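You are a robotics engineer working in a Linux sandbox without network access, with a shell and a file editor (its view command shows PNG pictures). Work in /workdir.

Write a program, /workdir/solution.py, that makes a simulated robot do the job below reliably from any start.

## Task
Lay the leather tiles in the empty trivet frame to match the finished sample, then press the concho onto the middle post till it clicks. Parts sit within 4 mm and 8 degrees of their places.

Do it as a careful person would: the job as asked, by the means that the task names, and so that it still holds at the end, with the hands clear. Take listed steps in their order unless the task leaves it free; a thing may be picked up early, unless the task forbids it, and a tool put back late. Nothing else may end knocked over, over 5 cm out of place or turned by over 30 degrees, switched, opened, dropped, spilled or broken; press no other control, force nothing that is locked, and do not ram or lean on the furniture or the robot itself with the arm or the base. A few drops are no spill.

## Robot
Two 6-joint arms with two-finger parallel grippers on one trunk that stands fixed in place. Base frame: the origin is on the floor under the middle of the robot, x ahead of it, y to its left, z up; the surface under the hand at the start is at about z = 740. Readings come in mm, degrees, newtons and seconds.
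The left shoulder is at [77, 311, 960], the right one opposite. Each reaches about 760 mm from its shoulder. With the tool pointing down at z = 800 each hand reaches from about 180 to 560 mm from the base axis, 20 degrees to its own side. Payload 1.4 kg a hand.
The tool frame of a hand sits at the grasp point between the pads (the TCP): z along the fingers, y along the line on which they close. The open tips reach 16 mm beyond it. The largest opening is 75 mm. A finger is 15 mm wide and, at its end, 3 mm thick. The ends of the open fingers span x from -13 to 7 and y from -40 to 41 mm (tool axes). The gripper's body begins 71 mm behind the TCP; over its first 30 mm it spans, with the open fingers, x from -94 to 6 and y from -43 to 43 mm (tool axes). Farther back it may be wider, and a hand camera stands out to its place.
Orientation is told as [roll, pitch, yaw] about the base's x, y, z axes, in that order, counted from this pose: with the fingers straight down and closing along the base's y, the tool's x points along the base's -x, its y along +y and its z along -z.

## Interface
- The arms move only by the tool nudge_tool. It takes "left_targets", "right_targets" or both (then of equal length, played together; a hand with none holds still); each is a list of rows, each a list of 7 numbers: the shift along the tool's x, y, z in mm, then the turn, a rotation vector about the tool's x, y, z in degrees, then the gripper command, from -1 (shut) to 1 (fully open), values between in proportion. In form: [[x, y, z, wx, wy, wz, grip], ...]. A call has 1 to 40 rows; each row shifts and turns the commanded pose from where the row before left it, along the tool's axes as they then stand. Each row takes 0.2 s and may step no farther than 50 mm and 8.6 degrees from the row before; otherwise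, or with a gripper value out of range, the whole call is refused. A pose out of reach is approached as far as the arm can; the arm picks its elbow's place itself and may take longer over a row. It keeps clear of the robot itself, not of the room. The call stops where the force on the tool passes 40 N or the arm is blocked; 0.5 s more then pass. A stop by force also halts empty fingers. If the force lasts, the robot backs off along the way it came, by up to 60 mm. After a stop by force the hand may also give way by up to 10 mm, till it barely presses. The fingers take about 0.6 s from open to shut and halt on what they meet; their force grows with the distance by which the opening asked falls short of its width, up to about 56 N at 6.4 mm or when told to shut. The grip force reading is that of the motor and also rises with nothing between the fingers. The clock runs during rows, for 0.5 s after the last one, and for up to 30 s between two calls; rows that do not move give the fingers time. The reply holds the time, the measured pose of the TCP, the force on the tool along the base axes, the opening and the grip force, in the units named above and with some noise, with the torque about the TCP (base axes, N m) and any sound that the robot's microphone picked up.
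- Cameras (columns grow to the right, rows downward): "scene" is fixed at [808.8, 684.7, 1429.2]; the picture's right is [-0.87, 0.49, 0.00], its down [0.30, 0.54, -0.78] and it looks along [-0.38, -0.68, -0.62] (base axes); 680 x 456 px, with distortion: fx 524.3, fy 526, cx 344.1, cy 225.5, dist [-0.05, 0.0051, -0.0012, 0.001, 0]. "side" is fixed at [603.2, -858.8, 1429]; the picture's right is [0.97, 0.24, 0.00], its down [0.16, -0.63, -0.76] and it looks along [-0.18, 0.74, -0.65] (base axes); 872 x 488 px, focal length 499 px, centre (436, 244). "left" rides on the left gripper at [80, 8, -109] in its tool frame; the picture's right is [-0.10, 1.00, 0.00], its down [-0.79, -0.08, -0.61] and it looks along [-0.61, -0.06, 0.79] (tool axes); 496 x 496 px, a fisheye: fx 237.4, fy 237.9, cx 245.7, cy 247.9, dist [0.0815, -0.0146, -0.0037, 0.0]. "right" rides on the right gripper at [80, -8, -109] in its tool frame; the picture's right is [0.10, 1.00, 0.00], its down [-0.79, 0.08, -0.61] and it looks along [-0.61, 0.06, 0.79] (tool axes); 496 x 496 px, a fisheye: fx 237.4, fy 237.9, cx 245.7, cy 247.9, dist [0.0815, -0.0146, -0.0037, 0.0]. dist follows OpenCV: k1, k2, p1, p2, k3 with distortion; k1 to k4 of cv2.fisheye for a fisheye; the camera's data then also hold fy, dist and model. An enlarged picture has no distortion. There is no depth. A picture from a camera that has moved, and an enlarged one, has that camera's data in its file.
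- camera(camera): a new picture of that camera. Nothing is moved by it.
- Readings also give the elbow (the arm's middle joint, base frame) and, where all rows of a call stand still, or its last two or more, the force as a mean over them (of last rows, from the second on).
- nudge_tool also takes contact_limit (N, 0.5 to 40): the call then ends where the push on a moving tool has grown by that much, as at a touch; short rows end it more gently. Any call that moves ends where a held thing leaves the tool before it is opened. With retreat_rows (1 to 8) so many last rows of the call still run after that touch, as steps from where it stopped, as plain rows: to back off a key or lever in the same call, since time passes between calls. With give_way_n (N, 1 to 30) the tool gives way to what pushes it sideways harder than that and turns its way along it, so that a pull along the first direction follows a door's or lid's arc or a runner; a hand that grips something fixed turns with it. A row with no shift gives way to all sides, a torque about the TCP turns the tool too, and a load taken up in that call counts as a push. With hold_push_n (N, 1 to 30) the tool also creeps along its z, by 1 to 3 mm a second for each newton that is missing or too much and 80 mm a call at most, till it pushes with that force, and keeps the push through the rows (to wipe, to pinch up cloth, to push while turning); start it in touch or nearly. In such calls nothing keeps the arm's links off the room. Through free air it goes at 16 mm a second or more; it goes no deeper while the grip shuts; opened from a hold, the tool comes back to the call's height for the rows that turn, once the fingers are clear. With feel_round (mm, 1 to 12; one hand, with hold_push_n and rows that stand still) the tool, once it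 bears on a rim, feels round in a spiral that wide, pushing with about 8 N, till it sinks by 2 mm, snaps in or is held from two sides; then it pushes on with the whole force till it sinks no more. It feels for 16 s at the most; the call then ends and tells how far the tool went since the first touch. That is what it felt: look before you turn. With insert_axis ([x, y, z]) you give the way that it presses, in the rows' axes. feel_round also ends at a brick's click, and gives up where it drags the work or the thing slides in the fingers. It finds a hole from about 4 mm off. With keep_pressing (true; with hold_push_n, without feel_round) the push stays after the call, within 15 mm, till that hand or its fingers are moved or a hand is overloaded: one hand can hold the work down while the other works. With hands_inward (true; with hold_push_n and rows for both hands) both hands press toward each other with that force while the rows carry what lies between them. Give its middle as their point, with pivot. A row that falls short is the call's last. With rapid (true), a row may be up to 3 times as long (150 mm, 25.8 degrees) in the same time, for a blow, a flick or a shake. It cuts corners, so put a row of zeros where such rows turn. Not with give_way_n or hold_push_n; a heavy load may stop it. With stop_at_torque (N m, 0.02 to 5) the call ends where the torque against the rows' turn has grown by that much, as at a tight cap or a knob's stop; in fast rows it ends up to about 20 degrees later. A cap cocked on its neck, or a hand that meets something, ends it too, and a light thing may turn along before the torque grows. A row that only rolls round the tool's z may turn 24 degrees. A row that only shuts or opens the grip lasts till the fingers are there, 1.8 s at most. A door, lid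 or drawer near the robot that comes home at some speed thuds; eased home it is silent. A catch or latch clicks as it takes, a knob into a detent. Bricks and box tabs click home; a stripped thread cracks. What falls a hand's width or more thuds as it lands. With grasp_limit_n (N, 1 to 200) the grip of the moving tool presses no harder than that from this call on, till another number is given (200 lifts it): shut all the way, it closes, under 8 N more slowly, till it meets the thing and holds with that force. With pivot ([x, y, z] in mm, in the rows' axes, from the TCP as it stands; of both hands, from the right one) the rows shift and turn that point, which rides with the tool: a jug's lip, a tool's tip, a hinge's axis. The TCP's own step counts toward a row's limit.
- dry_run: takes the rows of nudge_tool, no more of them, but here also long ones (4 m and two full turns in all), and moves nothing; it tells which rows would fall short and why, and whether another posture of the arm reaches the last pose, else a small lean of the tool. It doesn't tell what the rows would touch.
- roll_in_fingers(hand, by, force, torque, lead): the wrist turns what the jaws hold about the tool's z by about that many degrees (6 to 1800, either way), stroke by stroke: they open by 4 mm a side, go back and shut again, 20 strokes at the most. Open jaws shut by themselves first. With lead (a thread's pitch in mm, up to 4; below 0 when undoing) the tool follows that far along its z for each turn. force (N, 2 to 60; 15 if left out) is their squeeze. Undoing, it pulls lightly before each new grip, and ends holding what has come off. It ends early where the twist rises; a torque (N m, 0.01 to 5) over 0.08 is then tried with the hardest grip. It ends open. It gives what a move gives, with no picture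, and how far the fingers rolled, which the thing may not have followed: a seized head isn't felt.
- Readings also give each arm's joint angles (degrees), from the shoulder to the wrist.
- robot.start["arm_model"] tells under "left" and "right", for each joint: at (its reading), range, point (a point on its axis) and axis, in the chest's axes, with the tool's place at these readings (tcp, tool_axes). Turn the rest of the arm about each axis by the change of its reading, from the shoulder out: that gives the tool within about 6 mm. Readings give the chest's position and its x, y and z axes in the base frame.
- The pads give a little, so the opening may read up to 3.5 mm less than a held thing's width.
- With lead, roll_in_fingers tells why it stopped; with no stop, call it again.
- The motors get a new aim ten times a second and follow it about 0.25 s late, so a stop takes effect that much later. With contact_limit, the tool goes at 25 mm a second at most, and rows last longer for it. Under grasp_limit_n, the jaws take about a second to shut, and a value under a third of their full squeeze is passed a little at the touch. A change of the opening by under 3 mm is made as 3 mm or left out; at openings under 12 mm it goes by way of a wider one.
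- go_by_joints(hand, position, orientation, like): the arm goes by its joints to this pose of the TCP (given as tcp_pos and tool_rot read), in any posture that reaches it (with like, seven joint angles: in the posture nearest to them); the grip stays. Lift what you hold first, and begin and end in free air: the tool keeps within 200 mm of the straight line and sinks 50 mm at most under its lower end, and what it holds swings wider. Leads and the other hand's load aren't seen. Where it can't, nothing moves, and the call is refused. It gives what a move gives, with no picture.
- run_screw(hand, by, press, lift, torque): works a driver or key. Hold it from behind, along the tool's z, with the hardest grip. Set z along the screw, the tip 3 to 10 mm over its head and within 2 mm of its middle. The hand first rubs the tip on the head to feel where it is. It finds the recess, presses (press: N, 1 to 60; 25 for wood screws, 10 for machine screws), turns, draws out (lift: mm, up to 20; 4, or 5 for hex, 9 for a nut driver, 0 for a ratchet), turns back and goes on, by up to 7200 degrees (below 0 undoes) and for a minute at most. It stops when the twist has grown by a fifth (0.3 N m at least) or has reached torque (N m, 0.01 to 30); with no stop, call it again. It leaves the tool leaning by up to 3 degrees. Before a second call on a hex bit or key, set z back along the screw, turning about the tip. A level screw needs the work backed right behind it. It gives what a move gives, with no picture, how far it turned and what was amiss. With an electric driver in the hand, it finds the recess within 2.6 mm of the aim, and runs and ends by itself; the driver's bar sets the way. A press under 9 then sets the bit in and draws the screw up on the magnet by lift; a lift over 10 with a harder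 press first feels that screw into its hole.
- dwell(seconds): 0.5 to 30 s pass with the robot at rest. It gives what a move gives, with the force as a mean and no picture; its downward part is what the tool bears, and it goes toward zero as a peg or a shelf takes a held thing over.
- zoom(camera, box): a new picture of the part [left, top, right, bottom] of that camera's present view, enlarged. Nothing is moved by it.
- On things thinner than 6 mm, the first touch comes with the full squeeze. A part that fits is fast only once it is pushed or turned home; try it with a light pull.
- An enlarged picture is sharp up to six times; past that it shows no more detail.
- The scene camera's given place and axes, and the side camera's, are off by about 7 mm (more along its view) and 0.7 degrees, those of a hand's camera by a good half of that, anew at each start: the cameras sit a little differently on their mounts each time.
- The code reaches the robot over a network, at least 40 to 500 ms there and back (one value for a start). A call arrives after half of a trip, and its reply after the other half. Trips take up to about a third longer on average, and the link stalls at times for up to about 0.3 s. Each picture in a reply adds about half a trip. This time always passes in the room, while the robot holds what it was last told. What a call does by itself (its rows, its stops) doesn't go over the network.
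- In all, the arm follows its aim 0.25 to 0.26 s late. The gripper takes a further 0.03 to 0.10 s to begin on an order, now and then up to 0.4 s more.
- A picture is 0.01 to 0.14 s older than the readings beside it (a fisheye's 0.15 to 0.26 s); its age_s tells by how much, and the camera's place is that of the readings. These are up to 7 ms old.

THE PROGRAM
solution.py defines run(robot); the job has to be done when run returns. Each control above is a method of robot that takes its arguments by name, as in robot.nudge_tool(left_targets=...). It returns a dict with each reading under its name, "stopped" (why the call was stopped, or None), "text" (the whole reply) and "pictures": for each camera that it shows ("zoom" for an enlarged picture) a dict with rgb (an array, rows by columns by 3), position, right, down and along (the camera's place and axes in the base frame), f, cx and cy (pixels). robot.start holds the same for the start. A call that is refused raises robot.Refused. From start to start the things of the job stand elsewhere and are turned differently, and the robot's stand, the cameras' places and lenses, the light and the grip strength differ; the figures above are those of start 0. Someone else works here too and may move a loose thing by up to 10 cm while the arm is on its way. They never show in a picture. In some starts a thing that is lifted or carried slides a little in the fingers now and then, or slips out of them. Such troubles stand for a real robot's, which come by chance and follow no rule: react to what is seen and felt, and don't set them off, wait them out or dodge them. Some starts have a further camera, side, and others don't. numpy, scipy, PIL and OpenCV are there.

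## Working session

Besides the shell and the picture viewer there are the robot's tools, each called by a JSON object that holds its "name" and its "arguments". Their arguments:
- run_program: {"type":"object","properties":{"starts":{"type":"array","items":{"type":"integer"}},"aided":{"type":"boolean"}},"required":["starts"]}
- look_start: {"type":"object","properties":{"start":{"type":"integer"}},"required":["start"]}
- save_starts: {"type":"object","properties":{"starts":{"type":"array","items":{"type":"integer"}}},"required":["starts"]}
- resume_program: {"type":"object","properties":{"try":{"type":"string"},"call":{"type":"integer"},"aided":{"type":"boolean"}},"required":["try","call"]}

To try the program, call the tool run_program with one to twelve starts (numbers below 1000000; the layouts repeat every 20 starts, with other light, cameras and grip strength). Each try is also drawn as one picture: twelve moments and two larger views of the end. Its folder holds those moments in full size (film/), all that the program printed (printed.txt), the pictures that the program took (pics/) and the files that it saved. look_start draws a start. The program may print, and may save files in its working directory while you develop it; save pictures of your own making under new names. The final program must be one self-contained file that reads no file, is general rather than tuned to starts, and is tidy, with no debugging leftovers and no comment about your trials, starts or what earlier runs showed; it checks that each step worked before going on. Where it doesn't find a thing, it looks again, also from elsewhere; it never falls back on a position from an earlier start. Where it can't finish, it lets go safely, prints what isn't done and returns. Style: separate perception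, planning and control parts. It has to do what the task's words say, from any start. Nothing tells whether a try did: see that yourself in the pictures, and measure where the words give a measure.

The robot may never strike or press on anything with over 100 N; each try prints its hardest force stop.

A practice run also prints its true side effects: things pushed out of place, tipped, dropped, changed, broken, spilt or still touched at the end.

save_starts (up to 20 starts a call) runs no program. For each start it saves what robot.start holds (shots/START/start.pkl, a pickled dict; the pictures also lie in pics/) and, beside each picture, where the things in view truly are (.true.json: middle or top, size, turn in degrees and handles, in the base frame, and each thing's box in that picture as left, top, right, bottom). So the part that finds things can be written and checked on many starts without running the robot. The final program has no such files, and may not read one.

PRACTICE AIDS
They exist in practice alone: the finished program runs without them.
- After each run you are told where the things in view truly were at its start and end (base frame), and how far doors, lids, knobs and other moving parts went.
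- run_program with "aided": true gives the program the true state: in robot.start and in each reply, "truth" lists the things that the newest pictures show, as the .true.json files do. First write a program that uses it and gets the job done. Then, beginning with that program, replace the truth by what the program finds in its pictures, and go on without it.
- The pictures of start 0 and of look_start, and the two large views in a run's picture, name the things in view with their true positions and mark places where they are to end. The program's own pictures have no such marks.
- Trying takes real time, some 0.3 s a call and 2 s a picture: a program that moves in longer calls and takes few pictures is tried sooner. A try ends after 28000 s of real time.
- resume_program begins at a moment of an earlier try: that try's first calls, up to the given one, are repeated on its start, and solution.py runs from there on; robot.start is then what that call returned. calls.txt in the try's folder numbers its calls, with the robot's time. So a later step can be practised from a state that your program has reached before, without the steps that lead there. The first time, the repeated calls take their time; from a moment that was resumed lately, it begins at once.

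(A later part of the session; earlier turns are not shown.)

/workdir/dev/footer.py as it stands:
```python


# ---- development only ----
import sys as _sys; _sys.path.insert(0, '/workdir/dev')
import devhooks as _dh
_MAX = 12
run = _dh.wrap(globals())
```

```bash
                    self.put_aside(hand)
                if step():
                    return True
            except self.troubles as trouble:
                print(f'{trouble}; trying again')
            if self.scout.surveys > 8:
                break
        return False

    def withdraw(self):
        for hand in self.pair.hands:
            self.pair.park(hand)
        return True

    def undone(self):
        bench = self.bench
        amiss = [slot for slot in bench.slots
                 if slot not in bench.laid or not is_near(bench.laid[slot], slot, 4.0, 8.0)]
        return ([f'a {slot.shape.name} is not in its place' for slot in amiss]
                + ['the concho is not pressed on'] * (not self.concho_home))

    def run(self):
        try:
            if self.persist(self.get_bearings, 3) and self.persist(self.lay_next_tile, 50):
                self.persist(self.try_concho, 8)
                self.persist(lambda: self.scout.inspect_frame() or True, 2)
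        finally:
            self.persist(self.withdraw, 4)
            print('Not done: ' + '; '.join(self.undone()) if self.undone() else 'Done.')


def run(robot):
    Job(robot).run()
''')
sub('g',"import collections\n","import collections\nimport contextlib\n")
span('dev/devhooks.py',"    pitch=lambda g:","    si=G['Setback']",'''    Scout=G['Scout']; B=G['between']; inv=G['inverse']
    pitch=lambda g:round(np.degrees(np.arcsin(-(g.pose[:3,0]@[0,0,1]))))
    def sl(s,m): return 'RELAY' if m.slot is None else 'C' if m.slot is s.bench.seat else s.bench.slots.index(m.slot)
    patch(Job,'take',lambda s,h,m,*a:log('TAKE',h.side,m.part.shape.name,m.part.colour,f(m.place[:3,3],0),'pitch',pitch(m.grip),'slot',sl(s,m),'cost %.0f'%m.cost),
          lambda s,r,h,m,*a:log('  held w',h.width,'of',m.grip.width,'F',h.reply[h.side+'_finger_force']))
    patch(Scout,'see_again',None,lambda s,r,h,t,p:log('  tile',f(r[:3,3]),'tilt %.1f q %.2f'%(G['tilt_of'](r),t.quality),'d',f(B(p,r)),'tips',f((inv(r)@h.tool@G['shift'](z=16))[:3,3])))
    def b(s,h,*a): s._h=h.held.pose
    patch(Scout,'see_held',b,lambda s,r,h,*a:np.abs(B(s._h,h.held.pose)).max()>0.4 and log('  hold change' if np.abs(B(s._h,h.held.pose)[:3]).max()<2.2 and np.abs(B(s._h,h.held.pose)[3:]).max()<4 else 'NOTE slid',f(B(s._h,h.held.pose))))
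    def b2(s,h,*a): s._f=s.bench.frame.pose
    patch(Scout,'take_frame',b2,lambda s,r,h,p,fit:log('  frame',f(fit.pose[:3,3]),'d',f(B(s._f,fit.pose)),fit.sides,fit.stitches))
    def b3(s,h,goal,*a,**k): G['_g']=goal
    def a3(s,r,h,goal,*a,**k): G['_g']=None
    patch(Job,'steer',b3,a3)
    patch(Scout,'see_over_frame',None,lambda s,r,h:G.get('_g') is not None and log(' steer z %.1f miss'%G['_g'][2,3],f(B(G['_g'],r)),'lag',f(h.lag[:3]),'aim-read',f((h.aim-h.read)[:3,3]),'F',f(h.reply[h.side+'_contact_force'],0)))
    patch(Job,'lay',None,lambda s,r,h,slot:log('LAID',f(B(slot.pose,s.bench.laid[slot].pose_near(slot.pose))[[0,1,5]])))
    patch(Scout,'survey',None,lambda s,r,*a,**k:log('SURVEY' if s.surveys<2 else 'NOTE survey',len(s.bench.loose),f(s.pair.arms[0].errors),'|',f(s.pair.arms[1].errors)))
    patch(Scout,'find_sample',None,lambda s,r:log('SAMPLE',f(s.bench.sample[:3,3]),[x.colour for x in s.bench.slots[:8]],'loose',len(s.bench.loose)))
    patch(Scout,'see_concho',None,lambda s,r,h,g,*a:log('  concho',f(r.pose[:3,3])+' tilt %.1f q %.2f d '%(G['tilt_of'](r.pose),r.quality)+f(B(g,r.pose))))
    patch(Scout,'find_concho',None,lambda s,r:r and log('  found concho',f(s.bench.concho.pose[:3,3])))
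    patch(Scout,'see_released',None,lambda s,r,h,p:log('PRESS result' if r.shape is G['CONCHO'] else '  released',f(B(p.pose,r.pose)),'q %.2f'%r.quality))
    patch(G['Hand'],'push',None,lambda s,r,d:log('PRESS' if 'heard' in s.reply else '  push',d,s.reply[s.side+'_contact_force'],s.reply.get('heard','')))
    def ins(s,r):
        e=np.array([B(k.pose,t.pose_near(k.pose))[[0,1,5]] for k,t in s.bench.laid.items()]+[[0,0,0]])
        log('NOTE inspect laid',len(s.bench.laid),'worst %.1f mm %.1f deg'%(np.hypot(*e[:,:2].T).max(),np.abs(e[:,2]).max()),'loose',len(s.bench.loose),'strays',[(t.shape.name,f((inv(s.bench.frame.pose)@t.pose)[:3,3]),round(G['tilt_of'](t.pose))) for t in s.bench.loose if s.bench.is_on_frame(t.pose,30)])
    patch(Scout,'inspect_frame',None,ins)
    if isinstance(robot,Rec):
        for name in ('lay_next_tile','try_concho'):
            patch(Job,name,lambda s,*a,name=name,**k:save_ckpt(G,robot,(s,name,a),'ckpt_%d.pkl'%(len(robot.log)-1+G.get('_base',0))))
''')
sub('dev/devhooks.py',"class Done(Exception): pass","class Done(BaseException): pass")
sub('dev/devhooks.py',"        except Exception: print(traceback","        except BaseException: print(traceback")
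sub('dev/devhooks.py',"ids[id(robot)]='robot'","ids[id(robot)]='robot'; ids[id(robot.Refused)]='Refused'")
sub('dev/devhooks.py',"return robot if k=='robot' else G[k]","return robot if k=='robot' else robot.Refused if k=='Refused' else G[k]")
sub('dev/footer.py','_MAX = 6','_MAX = 12')
sub('dev/rp.py',"job.hands","job.pair.hands")
E
./build.sh dev
sed -i 's/Tile(/Part(/g; s/next_move/tile_move/; s/m\.tile/m.part/g; s/if m is None/if m.cost==np.inf/; s/b.concho=shift(x-160,y,765)/b.concho=Part(CONCHO,shift(x-165,y,762))/; s/(-19,0))/(-25,12))/' tmp/t14.py
sed -i "s/^    print(s,off,len/    m=Planner(arms,b,collections.Counter()).concho_move(); out.append('C%.0f'%m.cost)\n    print(s,off,len/" tmp/t14.py; python tmp/t14.py
```

```text
1885 lines
0 -25 16 (49, 450, -105) C2 2.9
0 12 16 (49, 487, -105) STUCK [('diamond', array([625.,  82.])), ('triangle', array([359., 195.])), ('triangle', array([495.,  58.])), ('triangle', array([ 292., -196.])), ('triangle', array([ 526., -361.])), ('square', array([587., 250.])), ('square', array([441., 237.])), ('square', array([ 277., -290.])), ('square', array([ 362., -405.]))] C3 1.8
1 -25 16 (47, 450, 45) C3 2.3
1 12 16 (47, 487, 45) C3 2.1
2 -25 16 (58, 400, -65) C3 2.5
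2 12 16 (58, 437, -65) C3 2.4
3 -25 16 (22, 350, -5) L0:15 STUCK [('diamond', array([ 190., -305.])), ('triangle', array([346., 281.])), ('triangle', array([444., 254.])), ('triangle', array([ 336., -390.])), ('triangle', array([ 427., -360.])), ('square', array([511., 362.])), ('square', array([250., 152.])), ('square', array([ 420., -147.])), ('square', array([ 265., -355.]))] C16 2.0
3 12 16 (22, 387, -5) C4 2.4
4 -25 16 (38, 450, -85) STUCK [('diamond', array([ 190., -405.])), ('triangle', array([291., 264.])), ('triangle', array([213., -29.])), ('triangle', array([ 377., -239.])), ('triangle', array([ 435., -460.])), ('square', array([287.,  56.])), ('square', array([190.,  80.])), ('square', array([ 190., -290.])), ('square', array([ 285., -477.]))] C2 1.8
4 12 16 (38, 487, -85) R8:20 C3 2.3
5 -25 16 (37, 400, -85) C3 2.4
5 12 16 (37, 437, -85) C2 2.4
6 -25 16 (38, 450, -45) C3 2.4
6 12 16 (38, 487, -45) C3 2.4
7 -25 16 (32, 450, -95) STUCK [('diamond', array([ 190., -405.])), ('triangle', array([233., 206.])), ('triangle', array([398., 207.])), ('triangle', array([ 371., -253.])), ('triangle', array([ 364., -493.])), ('square', array([521., 245.])), ('square', array([300.,  71.])), ('square', array([ 190., -290.])), ('square', array([ 265., -454.]))] C2 1.9
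7 12 16 (32, 487, -95) R8:15 L*RELAY*:0 C3 3.7
8 -25 16 (22, 400, 45) C3 2.7
8 12 16 (22, 437, 45) C3 2.4
9 -25 16 (39, 450, -15) C3 2.4
9 12 16 (39, 487, -15) C4 2.3
10 -25 16 (17, 350, -105) R10:22 C15 2.5
10 12 16 (17, 387, -105) C4 2.5
11 -25 16 (42, 400, -25) R10:22 C3 2.4
11 12 16 (42, 437, -25) C3 2.3
12 -25 16 (43, 450, 25) STUCK [('diamond', array([ 190., -255.])), ('triangle', array([536., 344.])), ('triangle', array([515., 258.])), ('triangle', array([ 418., -241.])), ('triangle', array([ 412., -329.])), ('square', array([373., 333.])), ('square', array([260., 224.])), ('square', array([ 190., -140.])), ('square', array([ 288., -352.]))] C3 1.8
12 12 16 (43, 487, 25) C3 2.2
13 -25 16 (48, 400, -15) L0:15 STUCK [('diamond', array([ 190., -305.])), ('triangle', array([286., 289.])), ('triangle', array([364., 145.])), ('triangle', array([ 368., -255.])), ('triangle', array([ 271., -398.])), ('square', array([485., 282.])), ('square', array([190., 180.])), ('square', array([ 190., -190.])), ('square', array([ 275., -305.]))] C3 1.9
13 12 16 (48, 437, -15) C3 2.4
14 -25 16 (49, 450, 55) STUCK [('diamond', array([ 190., -205.])), ('triangle', array([455., 423.])), ('triangle', array([373., 216.])), ('triangle', array([ 433., -110.])), ('triangle', array([ 315., -297.])), ('square', array([522., 378.])), ('square', array([237., 250.])), ('square', array([190., -90.])), ('square', array([ 340., -197.]))] C3 1.8
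14 12 16 (49, 487, 55) L7:20 C3 2.2
15 -25 16 (38, 450, 45) C3 2.5
15 12 16 (38, 487, 45) C3 2.3
16 -25 16 (48, 450, -65) C3 2.3
16 12 16 (48, 487, -65) C3 2.2
17 -25 16 (54, 400, 45) R3:15 L4:15 L9:22 L11:20 C3 2.2
17 12 16 (54, 437, 45) C3 2.2
18 -25 16 (31, 450, 5) C3 2.3
18 12 16 (31, 487, 5) C4 2.2
19 -25 16 (38, 450, -75) C3 2.1
19 12 16 (38, 487, -75) STUCK [('triangle', array([630., 240.]))] C3 2.0
```

```bash
cd /workdir; ls; ls src dev; wc -l src/*; cat build.sh
```

```text
build.sh
dev
pics
runs
shots
solution.py
src
start0
tmp
dev:
__pycache__
base.py
cal1.py
cal2.py
cal3.py
cal4.py
cam.py
core.py
devhooks.py
ed.py
exp1.py
exp2.py
exp3.py
explib.py
footer.py
kin.py
lm.py
mont.py
ps.py
rec.py
rp.py
sm.py
tr.py

src:
10_geometry.py
20_arm.py
30_perception.py
40_planning.py
50_control.py
  202 src/10_geometry.py
  167 src/20_arm.py
  445 src/30_perception.py
  356 src/40_planning.py
  704 src/50_control.py
 1874 total
#!/bin/bash
# build.sh [dev]
cd /workdir
python - "$1" "$2" <<'P'
import glob,sys
s='\n'.join(open(f).read() for f in sorted(glob.glob('src/*.py')))
if sys.argv[1]=='dev': s+=open('dev/footer.py').read()+(open(sys.argv[2]).read() if sys.argv[2] else '')
open('solution.py','w').write(s)
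compile(s,'solution.py','exec'); print(len(s.splitlines()),'lines')
P
```

```bash
cd /workdir; cat src/10_geometry.py src/20_arm.py
```

```text
"""Lays the leather tiles in the trivet frame like the sample and presses the concho on.

Lengths are in mm and angles in degrees. Poses are 4 x 4 matrices. The arms' readings are only
roughly true, so all close work is steered by the hand cameras: the tiles' stitches, the frame's
rim and the fingertips are measured in the same camera.
"""
import collections
import contextlib
import functools
import itertools
from dataclasses import dataclass, replace

import cv2
import numpy as np
from scipy.optimize import least_squares, linear_sum_assignment, minimize
from scipy.sparse.csgraph import connected_components
from scipy.spatial import cKDTree
from scipy.spatial.transform import Rotation

# ======================================================================================
# Geometry
# ======================================================================================

FINGERS_DOWN = np.diag([-1.0, 1.0, -1.0])
WAYS = np.column_stack([np.cos(np.arange(16) * np.pi / 8), np.sin(np.arange(16) * np.pi / 8)])


def pose(rotation=None, position=(0, 0, 0)):
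    result = np.eye(4)
    if rotation is not None:
        result[:3, :3] = rotation
    result[:3, 3] = position
    return result


def inverse(place):
    return pose(place[:3, :3].T, -place[:3, :3].T @ place[:3, 3])


def turn(vector):
    return cv2.Rodrigues(np.radians(np.asarray(vector, float)))[0]


def turn_of(rotation):
    return np.degrees(Rotation.from_matrix(rotation).as_rotvec())


def nearest_rotation(matrix):
    left, _, right = np.linalg.svd(matrix)
    return left @ right


def shift(x=0.0, y=0.0, z=0.0):
    return pose(position=(x, y, z))


def upright(x, y, z, yaw=0.0):
    return pose(turn([0, 0, yaw]), (x, y, z))


def motion(vector):
    """The pose that a shift and a rotation vector, six numbers, stand for."""
    return pose(turn(vector[3:]), vector[:3])


def leaning(yaw, pitch):
    """The tool's rotation with the fingers down, swung forward by pitch and turned by yaw."""
    return turn([0, 0, yaw]) @ turn([0, -pitch, 0]) @ FINGERS_DOWN


def between(first, second):
    """The shift and the rotation vector that lead from one pose to another, in the first's axes."""
    step = inverse(first) @ second
    return np.concatenate([step[:3, 3], turn_of(step[:3, :3])])


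def carry(place, points):
    return np.asarray(points, float) @ place[:3, :3].T + place[:3, 3]


def at_height(points, z=0.0):
    points = np.asarray(points, float)
    return np.column_stack([points[:, :2], np.broadcast_to(z, len(points))])


def yaw_of(place):
    return np.degrees(np.arctan2(place[1, 0], place[0, 0]))


def tilt_of(place):
    return np.degrees(np.arccos(np.clip(place[2, 2], -1, 1)))


def levelled(place, z=None):
    return upright(place[0, 3], place[1, 3], place[2, 3] if z is None else z, yaw_of(place))


def wrap(angle, period=360.0):
    return (angle + period / 2) % period - period / 2


def headings(angles):
    return np.column_stack([np.cos(np.radians(angles)), np.sin(np.radians(angles))])


def apart(first, second):
    """How far two poses' origins are from each other, seen from above."""
    return float(np.hypot(*(first[:2, 3] - second[:2, 3])))


def square(half):
    return np.array([[half, half], [-half, half], [-half, -half], [half, -half]], float)


# ======================================================================================
# The parts
# ======================================================================================

CELL = 45.0                          # side of a square or diamond of the pattern
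FIELD = CELL * (1 + 0.5 ** 0.5)      # half width of the pattern
JOINT = 0.6                          # a tile's edge lies this far inside its cell
SEAM = 3.6                           # and its stitches this far
STITCH_PITCH = 3.6
CORNER_RADIUS = 1.5
TILE_THICKNESS = 11.0
LOOSE_TOP = 760.0                    # expected height of the top of a tile on the board
FRAME_RISE = 8.2                     # a laid tile's top is this much higher
RIM_INNER, RIM_OUTER, RIM_ROUNDING = 77.6, 90.1, 1.3
RIM_TOP, RIM_FOOT, POST_TOP = -3.8, -19.2, 9.8     # in the frame, 0 is the laid tiles' top
POST_RADIUS = 2.5
BOARD = LOOSE_TOP - TILE_THICKNESS
SAMPLE_HALF_WIDTH = 105.0
CONCHO_RADIUS = 12.0
CONCHO_RINGS = CONCHO_RADIUS * np.array([[0.8, -0.033], [0.9, 0.0], [1.0, -0.085]])  # radius, height
CONCHO_THICKNESS = 6.6               # from the crest of its border down
CONCHO_TOP = 762.0                   # expected height of that crest where it lies ready
CONCHO_SEAT = 7.2                    # its height in the frame once it is home
CONCHO_CATCH = 8.3                   # and on the post before it clicks


class Shape:
    """A kind of tile. Its axes sit on its top, in the point that is equally far from all sides."""

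    def __init__(self, name, sides, radius, symmetry, thread, thickness=TILE_THICKNESS):
        self.name, self.symmetry, self.thread, self.thickness = name, symmetry, thread, thickness
        self.normals = headings(sides)
        self.seam = radius - SEAM
        self.edge = radius - JOINT
        self.loop = self.corners(self.seam)
        self.outline = self.corners(self.edge)
        cores = self.corners(self.edge - CORNER_RADIUS)
        self.border = cores[(WAYS @ cores.T).argmax(1)] + CORNER_RADIUS * WAYS
        lengths = np.linalg.norm(self.loop - np.roll(self.loop, 1, 0), axis=1)
        self.stitches = lengths.sum() / STITCH_PITCH

    def corners(self, radius):
        pairs = zip(self.normals, np.roll(self.normals, -1, 0))
        return np.array([np.linalg.solve([a, b], [radius, radius]) for a, b in pairs])

    def beyond(self, points, radius):
        """How far points lie outside each side of the shape, if that is drawn with this radius."""
        return points[..., :2] @ self.normals.T - radius


DIAMOND = Shape('diamond', [67.5, 112.5, 247.5, 292.5], CELL * 0.5 ** 1.5, 180, +1)
SQUARE = Shape('square', [0, 90, 180, 270], CELL / 2, 90, +1)
TRIANGLE = Shape('triangle', [45, 180, 315], CELL * (1 - 0.5 ** 0.5), 360, -1)
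SHAPES = (DIAMOND, SQUARE, TRIANGLE)
CONCHO = Shape('concho', range(0, 360, 15), CONCHO_RADIUS + JOINT, 15, 0, CONCHO_THICKNESS)


@dataclass(eq=False)
class Part:
    """A tile or the concho, or a place for one."""
    shape: Shape
    pose: np.ndarray
    colour: str = ''
    quality: float = 0.0

    def is_like(self, other):
        return self.shape is other.shape and self.colour == other.colour

    def placed(self, place):
        return Part(self.shape, place, self.colour, self.quality)

    def symmetries(self):
        return [self.pose @ upright(0, 0, 0, yaw) for yaw in range(0, 360, self.shape.symmetry)]

    def pose_near(self, place):
        """Of the poses that leave the tile looking the same, the one turned most like another."""
        return max(self.symmetries(), key=lambda own: own[:3, 0] @ place[:3, 0])


def pattern():
    """The sixteen places of the eight-pointed star, in the frame's axes."""
    star = [Part(DIAMOND, upright(0, 0, 0, 22.5 + 45 * k) @ shift(CELL * np.cos(np.pi / 8)))
            for k in range(8)]
    quarters = [upright(0, 0, 0, 90 * k) for k in range(4)]
    corner, side = FIELD - CELL / 2, FIELD - TRIANGLE.seam - SEAM
    return (star + [Part(SQUARE, quarter @ shift(corner, corner)) for quarter in quarters]
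            + [Part(TRIANGLE, quarter @ upright(side, 0, 0, 180)) for quarter in quarters])


# ======================================================================================
# The arms
# ======================================================================================

JOINTS = [0, 1, 3, 4, 5, 6]          # the entries of the readings that are real joints
HOME = np.array([0.0, 0.0, 90.0, 90.0, 90.0, 0.0])   # arm straight ahead, fingers down
LEAST_ELBOW = 24.0                   # any straighter, and the arm has no reach to spare
FULL_OPENING = 75.0
TIP = 16.0                           # the fingers end this far beyond the TCP
TIP_HALF_WIDTH = 5.0


class Arm:
    """Kinematics: a turntable, three parallel joints, and a wrist of two crossing axes."""

    def __init__(self, start, side):
        model = start['arm_model'][side]
        chest = pose(np.array(start['chest axes']).T, start['chest position'])
        self.low, self.high = np.array(model['range'])[JOINTS].T
        self.low[2] = LEAST_ELBOW
        self.at = np.array(model['at'])[JOINTS]
        self.points = carry(chest, np.array(model['point'])[JOINTS])
        axes = np.array(model['axis'])[JOINTS] @ chest[:3, :3].T
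        self.axes = axes / np.linalg.norm(axes, axis=1)[:, None]
        self.tool = chest @ pose(nearest_rotation(np.array(model['tool_axes']).T), model['tcp'])
        self.points, axes, self.tool = self.links(HOME)
        self.axes, self.at = np.rint(axes), HOME
        self.base = self.points[0, :2]
        self.wrist = np.array([self.points[5, 0], self.base[1], self.points[4, 2]])

    def links(self, joints):
        """A point and the axis of each joint, and the tool's pose."""
        moved, points, axes = np.eye(4), [], []
        for point, axis, angle in zip(self.points, self.axes, joints - self.at):
            points.append(carry(moved, point))
            axes.append(moved[:3, :3] @ axis)
            rotation = turn(axis * angle)
            moved = moved @ pose(rotation, point - rotation @ point)
        return np.array(points), np.array(axes), moved @ self.tool

    def forward(self, joints):
        return self.links(joints)[2]

    def solve(self, target):
        """The joint angles, elbow up, for a pose of the tool; None if the arm is too short."""
        moved = target @ inverse(self.tool)
        wrist = carry(moved, self.wrist)
        x, y = wrist[:2] - self.base
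        swing = np.arctan2(y, x)
        rest = turn([0, 0, -np.degrees(swing)]) @ moved[:3, :3]
        pitch = np.arctan2(rest[0, 2], rest[2, 2])
        lean = -np.arcsin(np.clip(rest[1, 2], -1, 1))
        roll = np.arctan2(rest[1, 0], rest[1, 1])
        shoulder, elbow, hinge, home = (p[2] + 1j * p[0] for p in (*self.points[1:4], self.wrist))
        upper, fore = elbow - shoulder, hinge - elbow
        goal = wrist[2] + 1j * (self.base[0] + np.hypot(x, y))
        goal = goal - (home - hinge) * np.exp(1j * pitch) - shoulder
        cosine = (abs(goal) ** 2 - abs(upper) ** 2 - abs(fore) ** 2) / (2 * abs(upper * fore))
        if abs(cosine) > 1:
            return None
        bend = np.arccos(cosine) - np.angle(fore / upper)
        lift = np.angle(goal / (upper + fore * np.exp(1j * bend)))
        angles = np.degrees([swing, lift, bend, pitch - lift - bend, lean, roll])
        return HOME + wrap(angles) * self.axes.sum(1)

    def slack(self, joints):
        """How many degrees the joints are from their nearest end."""
        if joints is None:
            return -np.inf
        return min((joints - self.low).min(), (self.high - joints).min())


def read_pose(reply, side):
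    rotation = Rotation.from_euler('xyz', reply[side + '_tool_rot'], degrees=True).as_matrix()
    return pose(rotation @ FINGERS_DOWN, reply[side + '_tcp_pos'])


def read_camera(data):
    axes = np.array([data['right'], data['down'], data['along']]).T
    return pose(nearest_rotation(axes), data['position'])


class TrueArm:
    """An arm as it truly stands: its base, its joints' zeros and its camera are a little off."""

    SPREAD = np.array([10, 4, 12, 0.3, 1.0, 0.3, 0.3, 1.0, 0.3, 4, 2, 3, 0.4, 0.4, 0.4])
    PIVOT = np.array([400.0, 0.0, 800.0])

    def __init__(self, start, side):
        self.ideal = Arm(start, side)
        self.given_mount = inverse(read_pose(start, side)) @ read_camera(start['pictures'][side])
        self.tip_mount = self.given_mount
        self.set_errors(np.zeros(len(self.SPREAD)))

    def set_errors(self, errors):
        self.errors, self.zeros = errors, errors[6:12]
        self.stand = shift(*self.PIVOT) @ motion(errors[:6]) @ shift(*-self.PIVOT)
        tips = shift(TIP_HALF_WIDTH, 0, TIP)
        self.mount = tips @ pose(turn(errors[12:])) @ inverse(tips) @ self.tip_mount

    def set_tip_mount(self, mount):
        self.tip_mount = mount
        self.set_errors(self.errors)

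    def tool(self, joints):
        return self.stand @ self.ideal.forward(joints + self.zeros)

    def camera(self, joints):
        return self.tool(joints) @ self.mount

    def joints_for(self, tool):
        joints = self.ideal.solve(inverse(self.stand) @ tool)
        return None if joints is None else joints - self.zeros

    def slack(self, tool):
        return self.ideal.slack(self.joints_for(tool))

    def gradients(self, joints, point):
        """How a point and the axes that ride with the camera move with each of the errors."""
        points, axes, tool = self.ideal.links(joints + self.zeros)
        tips = self.stand @ tool @ shift(TIP_HALF_WIDTH, 0, TIP)
        points = np.vstack([[self.PIVOT] * 3, carry(self.stand, points), [tips[:3, 3]] * 3])
        axes = np.vstack([np.eye(3), axes @ self.stand[:3, :3].T, tips[:3, :3].T])
        turning = np.hstack([np.cross(axes, point - points) * np.pi / 180, axes])
        return np.vstack([np.eye(3, 6), turning]).T


@dataclass
class Sighting:
    """A thing's pose in the axes of an arm's camera, and its height if it lies level."""
    arm: TrueArm
    joints: np.ndarray
    seen: np.ndarray
    thing: object
    height: float = None

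    def place(self):
        return self.arm.camera(self.joints) @ self.seen


def calibrate(arms, sightings):
    """Finds the arms' errors that make all sightings of level things agree."""
    sightings = [sighting for sighting in sightings if sighting.height is not None]
    marks = {sighting.thing: levelled(sighting.place(), sighting.height) for sighting in sightings}
    things, size = list(marks), len(TrueArm.SPREAD)
    spread = np.concatenate([*[TrueArm.SPREAD] * len(arms), [1e3] * 3 * len(things)])
    noise = np.array([1.0, 1.0, 0.6, 0.4, 0.4, 0.35])
    for tolerance in (60.0, 20.0, 8.0, 5.0, 5.0):
        state = np.concatenate([*[arm.errors for arm in arms], np.zeros(3 * len(things))])
        system, pull = np.diag(spread ** -2.0), state * spread ** -2.0
        for sighting in sightings:
            place, due = sighting.place(), marks[sighting.thing]
            misfit = np.concatenate([(place - due)[:3, 3], turn_of(place[:3, :3] @ due[:3, :3].T)])
            rows = np.hstack([sighting.arm.gradients(sighting.joints, place[:3, 3]),
                              -np.eye(6)[:, [0, 1, 5]]])
            misfit, rows = misfit / noise, rows / noise[:, None]
            weight = 1 / (1 + misfit @ misfit / tolerance ** 2) ** 2
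            columns = np.r_[size * arms.index(sighting.arm) + np.arange(size),
                            size * len(arms) + 3 * things.index(sighting.thing) + np.arange(3)]
            system[np.ix_(columns, columns)] += weight * rows.T @ rows
            pull[columns] += weight * rows.T @ misfit
        state = state - np.linalg.solve(system, pull)
        for index, arm in enumerate(arms):
            arm.set_errors(state[index * size:(index + 1) * size])
        for thing, (x, y, yaw) in zip(things, state[size * len(arms):].reshape(-1, 3)):
            marks[thing] = shift(x, y) @ marks[thing] @ upright(0, 0, 0, yaw)
```

```bash
cd /workdir; cat src/30_perception.py
```

```text
# ======================================================================================
# Perception
# ======================================================================================

class Picture:
    """A camera picture with the pose that its camera is believed to have had."""

    def __init__(self, data, camera_pose, joints=None):
        self.rgb = np.ascontiguousarray(data['rgb'], np.uint8)
        self.pose, self.joints = camera_pose, joints
        self.focal = np.array([data['f'], data.get('fy', data['f'])])
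        self.centre = np.array([data['cx'], data['cy']]) - 0.5
        self.fisheye = data['dist'] if data.get('model') == 'fisheye' else None

    def grey(self):
        return self.rgb.astype(np.float32) @ np.float32([0.35, 0.5, 0.15])

    def pixels(self, points):
        """Where points, given in the camera's axes, show."""
        side, depth = points[..., :2], points[..., 2]
        if self.fisheye is None:
            scale = 1 / np.maximum(depth, 1e-3)
        else:
            radius = np.hypot(side[..., 0], side[..., 1]) + 1e-9
            angle = np.arctan2(radius, depth)
            scale = angle * np.polyval([*self.fisheye[::-1], 1], angle ** 2) / radius
        return self.centre + self.focal * side * scale[..., None]

    def rays(self, pixels):
        """The lines of sight, in the camera's axes, of pixels of an enlarged picture."""
        return at_height((pixels - self.centre) / self.focal, 1.0)

    def inside(self, pixels, border=2):
        size = np.array(self.rgb.shape[1::-1])
        return ((pixels >= border) & (pixels <= size - 1 - border)).all(-1)

    def sample(self, pixels, image=None):
        pixels = np.clip(pixels, -10, 10000).astype(np.float32)
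        return cv2.remap(self.rgb if image is None else image, pixels[..., 0], pixels[..., 1],
                         cv2.INTER_CUBIC, borderMode=cv2.BORDER_REPLICATE)

    def top_view(self, plane, low, high, step, image=None):
        """The picture redrawn on a patch of a pose's xy plane (rows: x), and what of it is seen."""
        local = (inverse(self.pose) @ plane).astype(np.float32)
        xs, ys = (np.arange(a, b, step, dtype=np.float32) for a, b in zip(low, high))
        points = xs[:, None, None] * local[:3, 0] + ys[None, :, None] * local[:3, 1] + local[:3, 3]
        pixels = self.pixels(points)
        return self.sample(pixels, image), self.inside(pixels)

    def footprint(self, plane, reach):
        """The bounds of what an enlarged picture shows of a plane within reach of its origin."""
        corners = (square(0.5) + 0.5) * self.rgb.shape[1::-1]
        points, _ = meet(inverse(plane) @ self.pose, self.rays(corners))
        return np.maximum(points[:, :2].min(0), -reach), np.minimum(points[:, :2].max(0), reach)


def meet(camera, rays, height=0.0):
    """Where the rays of a camera meet a level plane, and their slopes (run per unit of rise)."""
    directions = rays @ camera[:3, :3].T
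    slopes = directions / np.minimum(directions[:, 2:], -0.05)
    return camera[:3, 3] + slopes * np.reshape(height - camera[2, 3], (-1, 1)), slopes


def line_gradients(points, slopes, normals):
    """How the distances of met points from lines change as the thing with the lines moves."""
    lever = np.column_stack([normals, -(normals * slopes[:, :2]).sum(1)])
    return -np.hstack([lever, np.cross(points, lever) * np.pi / 180])


@dataclass
class Stitches:
    """Lines of sight to stitches (camera axes), their thread (+1 light, -1 dark), their ground."""
    rays: np.ndarray
    thread: np.ndarray
    ground: np.ndarray

    def __getitem__(self, which):
        return Stitches(self.rays[which], self.thread[which], self.ground[which])

    def __len__(self):
        return len(self.thread)


def find_stitches(picture, plane, reach):
    """Finds small light and dark dashes near a plane, within reach of its origin."""
    step = 0.25
    low, high = picture.footprint(plane, reach)
    if (high - low).min() < 10:
        return Stitches(np.zeros((0, 3)), np.zeros(0), np.zeros((0, 3)))
    view, seen = picture.top_view(plane, low, high, step, np.log(picture.grey() + 15) * 85 - 228)
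    view = cv2.GaussianBlur(view, (0, 0), 1.2)
    ground = cv2.medianBlur(np.clip(view, 0, 255).astype(np.uint8), 17).astype(np.float32)
    relief = view - cv2.GaussianBlur(ground, (0, 0), 1.5)
    seen = cv2.erode(seen.astype(np.uint8), np.ones((17, 17)), borderValue=0) > 0
    ring = np.rint(7 * WAYS).astype(int)
    patch = np.array(list(itertools.product(range(-5, 6), repeat=2)))
    patch = patch[np.hypot(*patch.T) < 5.6]
    spots, threads = [], []
    for thread in (1, -1):
        signal = relief * thread
        smooth = cv2.GaussianBlur(signal, (0, 0), 1.3)
        peaks = np.argwhere((smooth >= cv2.dilate(smooth, np.ones((9, 9)))) & (smooth > 4) & seen)
        drop = (thread * (view[tuple(peaks.T)] - view[tuple((peaks[:, None] + ring).T)])).min(0)
        clear = drop > np.maximum(0.3 * signal[tuple(peaks.T)], 4)
        peaks, drop = peaks[clear], drop[clear]
        if len(peaks):
            strongest = [drop[near].max() for near in cKDTree(peaks).query_ball_point(peaks, 32)]
            peaks = peaks[drop > 0.35 * np.array(strongest)]
        weights = signal[tuple((peaks[:, None] + patch).T)].T
        weights = np.maximum(weights - 0.5 * signal[tuple(peaks.T)][:, None], 0)
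        spots.append(peaks + weights @ patch / weights.sum(1)[:, None])
        threads.append(np.full(len(peaks), thread))
    rays = carry(inverse(picture.pose) @ plane, at_height(low + step * np.vstack(spots)))
    grounds = np.zeros((0, 3))
    if len(rays):
        beside = rays[:, None] + at_height(ring * step) @ plane[:3, :3].T @ picture.pose[:3, :3]
        grounds = np.median(picture.sample(picture.pixels(beside)), axis=1)
    return Stitches(rays / np.linalg.norm(rays, axis=1)[:, None], np.concatenate(threads), grounds)


def seam_offsets(shape, camera, rays):
    """For a camera in a tile's axes: the rays' offsets from the seam, gradients, corner distances."""
    points, slopes = meet(camera, rays)
    offsets = shape.beyond(points, shape.seam)
    ranked = np.sort(offsets, axis=1)
    gradients = line_gradients(points, slopes, shape.normals[offsets.argmax(1)])
    return ranked[:, -1], gradients, -ranked[:, -2]


def fit_tile(shape, guess, camera, stitches, scales=(2, 1, 0.5, 0.25, 0.12, 0.08, 0.08)):
    """Fits a tile's seam to stitches in all six degrees of freedom. Returns it and its stitches."""
    rays = stitches.rays
    place = guess
    for scale in scales:
        offsets, gradients, corner = seam_offsets(shape, inverse(place) @ camera, rays)
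        weights = (stitches.thread == shape.thread) / (1 + (offsets / scale) ** 2) ** 2
        weights = weights * np.where(corner > 1.5, 1, 0.3 * (scale > 0.3))
        damping = np.diag([0.01, 0.01, 0.03, 0.01, 0.01, 0.002]) * scale ** 2
        weighted = gradients.T * weights
        place = place @ motion(-np.linalg.solve(weighted @ gradients + damping, weighted @ offsets))
    local = inverse(place) @ camera
    offsets, _, corner = seam_offsets(shape, local, rays)
    own = (np.abs(offsets) < np.where(corner > 1.5, 0.22, 0.6)) & (stitches.thread == shape.thread)
    sides = shape.beyond(meet(local, rays[own])[0], shape.seam).argmax(1)
    counts = np.bincount(sides, minlength=len(shape.normals))
    quality = own.sum() / shape.stitches if counts.min() >= 2 and local[2, 3] > 20 else 0.0
    colour = colour_of(shape, stitches.ground[own]) if quality else ''
    return Part(shape, place, colour, quality), own


def colour_of(shape, grounds):
    if shape is not DIAMOND:
        return ''
    red, green, blue = np.median(grounds, axis=0)
    return 'red' if red > 0.6 * green + 0.4 * blue + 0.08 * red else 'teal'


def first_guesses(shape, points):
    """Places and turns of a shape, in the plane, that suit a loop of points best."""
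    yaws = np.arange(0, shape.symmetry, 7.5)
    sides = np.degrees(np.arctan2(shape.normals[:, 1], shape.normals[:, 0]))
    guesses = []
    for yaw in yaws:
        normals = headings(sides + yaw)
        reach = points @ normals.T
        extent = np.sort(reach, axis=0)[-3]
        *centre, radius = np.linalg.lstsq(at_height(normals, 1.0), extent, rcond=None)[0]
        misfit = np.abs((reach - normals @ centre).max(1) - radius)
        guesses.append((np.minimum(misfit, 2.5).mean() + 0.2 * abs(radius - shape.seam),
                        centre, yaw, radius / shape.seam))
    return sorted(guesses, key=lambda guess: guess[0])[:2]


def find_tiles(stitches, camera, height):
    """Finds all tiles whose stitches are seen, lying roughly level at about this height."""
    points, _ = meet(camera, stitches.rays, height)
    tiles, free = [], np.ones(len(points), bool)
    for link, thread in itertools.product((5.2, 9.0), (1, -1)):
        chosen = np.flatnonzero(free & (stitches.thread == thread))
        if len(chosen) < 15:
            continue
        tree = cKDTree(points[chosen])
        _, labels = connected_components(tree.sparse_distance_matrix(tree, link), directed=False)
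        for label in np.flatnonzero(np.bincount(labels) >= 15):
            loop = points[chosen[labels == label], :2]
            if np.ptp(loop, axis=0).max() > 95:
                continue
            near = np.flatnonzero(free & (np.hypot(*(points[:, :2] - loop.mean(0)).T) < 50))
            fits = []
            for shape in (shape for shape in SHAPES if shape.thread == thread):
                for misfit, centre, yaw, size in first_guesses(shape, loop):
                    if misfit < 2.2 and 0.7 < size < 1.4:
                        spot = camera[:3, 3] + ([*centre, height] - camera[:3, 3]) / size
                        scales = (2, 2, 1.5, 1, 1, 0.5, 0.5, 0.25, 0.15, 0.1, 0.1)
                        fits.append(fit_tile(shape, upright(*spot, yaw), camera, stitches[near],
                                             scales))
            fits = [fit for fit in fits if fit[0].quality > 0.6 and tilt_of(fit[0].pose) < 42]
            if fits:
                tile, own = max(fits, key=lambda fit: fit[0].quality - tilt_of(fit[0].pose) / 300)
                tiles.append(tile)
                free[near[own]] = False
    return tiles


def hidden_by(tile, camera, rays):
    """Which of a camera's rays pass through a tile, or close by it."""
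    local = inverse(tile.pose) @ camera
    gaps = [tile.shape.beyond(meet(local, rays, depth)[0], tile.shape.edge).max(1)
            for depth in np.linspace(0, -tile.shape.thickness, 4)]
    return np.min(gaps, axis=0) < 2.5


def read_sample(stitches, camera, raised):
    """Finds the pattern that some raised tiles belong to. Returns its pose and its tiles' colours."""
    slots = pattern()
    for tile, slot in itertools.product(raised, (slots[0], slots[1], slots[8], slots[12])):
        for place in tile.symmetries() if tile.shape is slot.shape else ():
            centre = place @ inverse(slot.pose)
            centre = centre @ upright(0, 0, 0, -90 * round(yaw_of(centre) / 90))
            fits = [fit_tile(other.shape, centre @ other.pose, camera, stitches)[0] for other in slots]
            found = [fit.quality > 0.45 and apart(fit.pose, centre @ other.pose) < 8
                     for fit, other in zip(fits, slots)]
            if all(found[:8]) and sum(found[8:]) >= 5:
                return centre, [fit.colour for fit in fits]
    return None


def spot_frame(picture):
    """Looks for a dark square rim with pale wood on both sides. Returns a score and its pose."""
    step, reach = 2.0, 380.0
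    ahead = picture.pose[:3, 3] + 150 * picture.pose[:3, 2]
    best = (-np.inf, None)
    for yaw in np.arange(-45, 45, 3.0):
        plane = upright(*ahead[:2], LOOSE_TOP + FRAME_RISE + RIM_TOP, yaw)
        view, seen = picture.top_view(plane, [-reach] * 2, [reach] * 2, step, picture.grey())
        view = np.where(seen & (view > 8), np.log(np.maximum(view, 0) + 15), 0).astype(np.float32)
        sides = []
        for axis, sign in itertools.product((0, 1), (1, -1)):
            bands = cv2.blur(view, (64, 3) if axis == 0 else (3, 64))
            inner, rim, outer = (np.roll(bands, -sign * round(radius / step), axis)
                                 for radius in (66, 84, 106))
            sides.append(np.minimum(inner, outer) - np.where(rim > 2.5, rim, 10))
        score = np.sort(sides, axis=0)[:2].mean(0)
        row, column = np.unravel_index(score.argmax(), score.shape)
        if score.max() > best[0]:
            best = (score.max(), plane @ shift(row * step - reach, column * step - reach, -RIM_TOP))
    return best


def rim_lines(camera):
    """The rim's edges that stand against pale wood from here: normal, radius, height, rounding."""
    lines = []
    for normal in SQUARE.normals:
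        out = camera[:2, 3] @ normal
        if out < RIM_OUTER - 3:
            lines.append((*normal, RIM_OUTER - RIM_ROUNDING, RIM_TOP - RIM_ROUNDING, RIM_ROUNDING))
        elif out > RIM_OUTER + 15:
            lines.append((*normal, RIM_OUTER, RIM_FOOT, 0))
        if out > RIM_INNER + 3:
            lines.append((*-normal, -RIM_INNER - RIM_ROUNDING, RIM_TOP - RIM_ROUNDING, RIM_ROUNDING))
        elif out < RIM_INNER - 15:
            lines.append((*-normal, -RIM_INNER, -TILE_THICKNESS, 0))
    return np.array(lines)


def trace_rim(picture, camera, reach, covers):
    """Finds points of the rim's edges near where they are due. Returns their lines and rays."""
    lines = rim_lines(camera)
    along = np.tile(np.arange(-70, 71, 2.0), len(lines))
    lines = np.repeat(lines, len(along) // len(lines), axis=0)
    normals = at_height(lines[:, :2])
    tangents = np.cross([0, 0, 1], normals)
    due = at_height(normals * (lines[:, 2] + lines[:, 4])[:, None] + tangents * along[:, None],
                    lines[:, 3] + 0.5 * lines[:, 4])
    step = 0.2
    across = np.arange(-reach - 0.6, reach + 0.61, step)
    points = due[:, None] + normals[:, None] * across[:, None]
    grey = cv2.GaussianBlur(picture.grey(), (0, 0), 0.7)
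    pixels = [picture.pixels(carry(inverse(camera), points + side * tangents[:, None]))
              for side in (-0.6, 0, 0.6)]
    profile = np.mean([picture.sample(strip, grey) for strip in pixels], axis=0)
    rise = profile[:, 4:] - profile[:, :-4]
    index, peak = np.arange(len(due)), rise[:, 1:-1].argmax(1) + 1
    before, top, after = (rise[index, peak + k] for k in (-1, 0, 1))
    offset = across[peak + 2] + step * (after - before) / np.maximum(4 * top - 2 * (before + after), 1e-6)
    rays = carry(inverse(camera), due + normals * offset[:, None])
    good = (top >= np.maximum(before, after)) & (top > 3 + 0.05 * profile[index, peak + 2])
    good &= picture.inside(pixels[1]).all(1)
    for tile in covers:
        good &= ~hidden_by(tile, camera, rays)
    return lines[good], rays[good]


def rim_offsets(camera, lines, rays):
    points, slopes = meet(camera, rays, lines[:, 3])
    run = (slopes[:, :2] * lines[:, :2]).sum(1)
    offsets = (points[:, :2] * lines[:, :2]).sum(1) - lines[:, 2] - lines[:, 4] * np.hypot(1, run)
    return offsets, line_gradients(points, slopes, lines[:, :2]), np.hypot(1, run)


@dataclass
class FrameFit:
    """The frame's pose, the laid tiles' poses in it, and how many points bear each side out."""
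    pose: np.ndarray
    places: list
    sides: np.ndarray
    stitches: int


def fit_frame(picture, guess, stitches, laid, others, doubt=3.0):
    """Fits the frame, and the tiles that lie flat in it, to a picture; other tiles may cover it."""
    frame, places = guess, [tile.pose for tile in laid]
    due = levelled(guess, LOOSE_TOP + FRAME_RISE)
    trust = np.concatenate([np.array([doubt, doubt, 1.5, 0.4, 0.4, doubt / 3]) ** -2.0,
                            np.full(3 * len(laid), 2.0)])
    for tile in others:
        stitches = stitches[~hidden_by(tile, picture.pose, stitches.rays)]
    for reach in (2 * doubt, 4, 2, 1.2):
        scale = reach / 4
        covers = laid + [tile.placed(inverse(frame) @ tile.pose) for tile in others]
        lines, rays = trace_rim(picture, inverse(frame) @ picture.pose, reach, covers)
        for _ in range(3):
            camera = inverse(frame) @ picture.pose
            system = np.diag(trust)
            pull = trust * np.concatenate([between(due, frame)] + [
                between(tile.pose, place)[[0, 1, 5]] for tile, place in zip(laid, places)])
            offsets, gradients, stretch = rim_offsets(camera, lines, rays)
            weights = np.where(lines[:, 4] > 0, 1, 0.3) / (1 + (offsets / stretch / scale) ** 2) ** 2
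            weights = weights / stretch ** 2
            system[:6, :6] += (gradients.T * weights) @ gradients
            pull[:6] += (gradients.T * weights) @ offsets
            fitting = lines[np.abs(offsets) < 0.4 * stretch]
            sewn = 0
            for index, (tile, place) in enumerate(zip(laid, places)):
                offsets, gradients = laid_offsets(tile.placed(place), camera, stitches)
                weights = 1 / scale ** 2 / (1 + (offsets / scale) ** 2) ** 2
                columns = np.r_[0:6, 6 + 3 * index:9 + 3 * index]
                system[np.ix_(columns, columns)] += (gradients.T * weights) @ gradients
                pull[columns] += (gradients.T * weights) @ offsets
                sewn += np.sum(np.abs(offsets) < 0.2)
            step = -np.linalg.solve(system, pull)
            frame = frame @ motion(step[:6])
            places = [place @ upright(x, y, 0, yaw)
                      for place, (x, y, yaw) in zip(places, step[6:].reshape(-1, 3))]
    sides = ((fitting[:, :2] * fitting[:, 2:3]) @ SQUARE.normals.T > 1).sum(0)
    return FrameFit(frame, places, sides, sewn)


def laid_offsets(tile, camera, stitches):
    """The offsets of a laid tile's stitches, and their gradients for the frame and for the tile."""
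    points, slopes = meet(camera, stitches.rays)
    beyond = tile.shape.beyond(carry(inverse(tile.pose), points), tile.shape.seam)
    ranked = np.sort(beyond, axis=1)
    own = (np.abs(ranked[:, -1]) < 3) & (ranked[:, -2] < -1.5) & (stitches.thread == tile.shape.thread)
    normals = tile.shape.normals[beyond[own].argmax(1)] @ tile.pose[:2, :2].T
    offsets, gradients, _ = seam_offsets(tile.shape, inverse(tile.pose) @ camera, stitches.rays[own])
    return offsets, np.hstack([line_gradients(points[own], slopes[own], normals),
                               gradients[:, [0, 1, 5]]])


def spot_concho(picture, plane, reach):
    """Looks for a grey disc amid wood or leather. Returns a score and its pose."""
    step = 1.0
    low, high = picture.footprint(plane, reach)
    if (high - low).min() < 40:
        return 0.0, plane
    view, seen = picture.top_view(plane, low, high, step)
    red, green, blue = cv2.split(np.log(cv2.blur(view, (3, 3)).astype(np.float32) + 8))
    colourfulness = np.where(seen, np.hypot(blue - red + 0.1, 1.5 * (green - red + 0.04)), np.nan)
    inside, outside = (np.sort([np.roll(colourfulness, offset, (0, 1))
                                for offset in np.rint(WAYS * radius / step).astype(int)], axis=0)
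                       for radius in (7, 17))
    score = np.where(np.isnan(outside[-1]), 0, np.nan_to_num(outside[2] - inside[-4]))
    spot = low + step * np.array(np.unravel_index(score.argmax(), score.shape))
    return score.max(), plane @ shift(*spot)


def fit_concho(picture, guess, doubt):
    """Fits the rings of the concho's border to a picture. Returns the concho."""
    image = cv2.GaussianBlur(np.log(picture.rgb.astype(np.float32) + 15), (0, 0), 1.0)
    spokes = np.tile(headings(np.arange(0, 360, 6)), (len(CONCHO_RINGS), 1))
    radii, heights = np.repeat(CONCHO_RINGS, len(spokes) // len(CONCHO_RINGS), axis=0).T

    def contrast(place, width, offsets=np.zeros((1, 3)), widening=0.0):
        rings = [at_height(spokes * (radii + widening + side)[:, None], heights) + offsets[:, None]
                 for side in (-width, width)]
        inner, outer = (picture.sample(picture.pixels(carry(inverse(picture.pose) @ place, ring)), image)
                        for ring in rings)
        return np.sqrt(np.linalg.norm(outer - inner, axis=-1))

    steps = np.arange(-doubt, doubt + 0.1, 0.35)
    offsets = at_height(list(itertools.product(steps, steps)))
    place = guess @ shift(*offsets[contrast(guess, 0.3, offsets).mean(1).argmax()])
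    sight = (inverse(place) @ picture.pose)[:3, 3]
    ways = np.diag([0.3, 0.3, 0, 2, 2, 0])[:5]
    ways[2, :3] = 2 * sight / np.linalg.norm(sight)
    for width in (0.4, 0.25, 0.15):
        best = minimize(lambda step: -contrast(place @ motion(step @ ways), width).mean(), np.zeros(5),
                        method='Nelder-Mead', options={'initial_simplex': np.eye(6, 5, -1),
                                                       'xatol': 0.03, 'fatol': 1e-4})
        place = place @ motion(best.x @ ways)
    quality = np.mean(contrast(place, 0.15) > 1.15 * contrast(place, 0.15, widening=0.6))
    return Part(CONCHO, place, quality=quality)


def find_fingertip(pictures, inward):
    """The line of sight to a finger's foremost inner corner; inward is +1 if it faces right.

    The pictures show the same dark finger before different grounds.
    """
    red = np.max([picture.rgb[:, ::inward, 0] for picture in pictures], axis=0)
    red = cv2.GaussianBlur(red.astype(np.float32), (0, 0), 1.0)
    dark, light = np.median(red[-60:, 140:220]), np.median(red[:130])
    labels = cv2.connectedComponents((red < 0.6 * dark + 0.4 * light).astype(np.uint8))[1]
    finger = labels == labels[-30, 180]
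    top = finger.any(1).argmax()
    if light < 1.6 * dark or not 40 < top < len(red) - 120:
        return None
    rows, columns = top + np.arange(18, 60), []
    for row in rows:
        edge = np.flatnonzero(finger[row])[-1]
        run = red[row, edge - 5:edge + 7]
        if len(run) < 12 or run[-1] < 1.4 * run[0]:
            return None
        columns.append(edge + 6.5 - np.sum((run - run[0]) / (run[-1] - run[0])))
    line = np.polyfit(rows, columns, 1)
    if np.std(columns - np.polyval(line, rows)) > 0.4 or not 40 < finger[top + 30].sum() < 62:
        return None
    column = np.polyval(line, top)
    corner = [column if inward > 0 else red.shape[1] - 1 - column, top]
    return pictures[0].rays(np.array([corner]))[0]


def mount_from_fingertips(given, rays):
    """The camera's pose on the hand that puts both open fingertips where they were seen."""
    tips = np.array([[TIP_HALF_WIDTH, side * FULL_OPENING / 2, TIP] for side in (-1, 1)])

    def misfit(change):
        points = carry(inverse(given @ motion(change)), tips)
        offsets = (points - rays * points[:, 2:])[:, :2]
        return np.concatenate([offsets.ravel() / 0.1, change[:3] / 5, change[3:] / 0.4])

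    return given @ motion(least_squares(misfit, np.zeros(6)).x)
```

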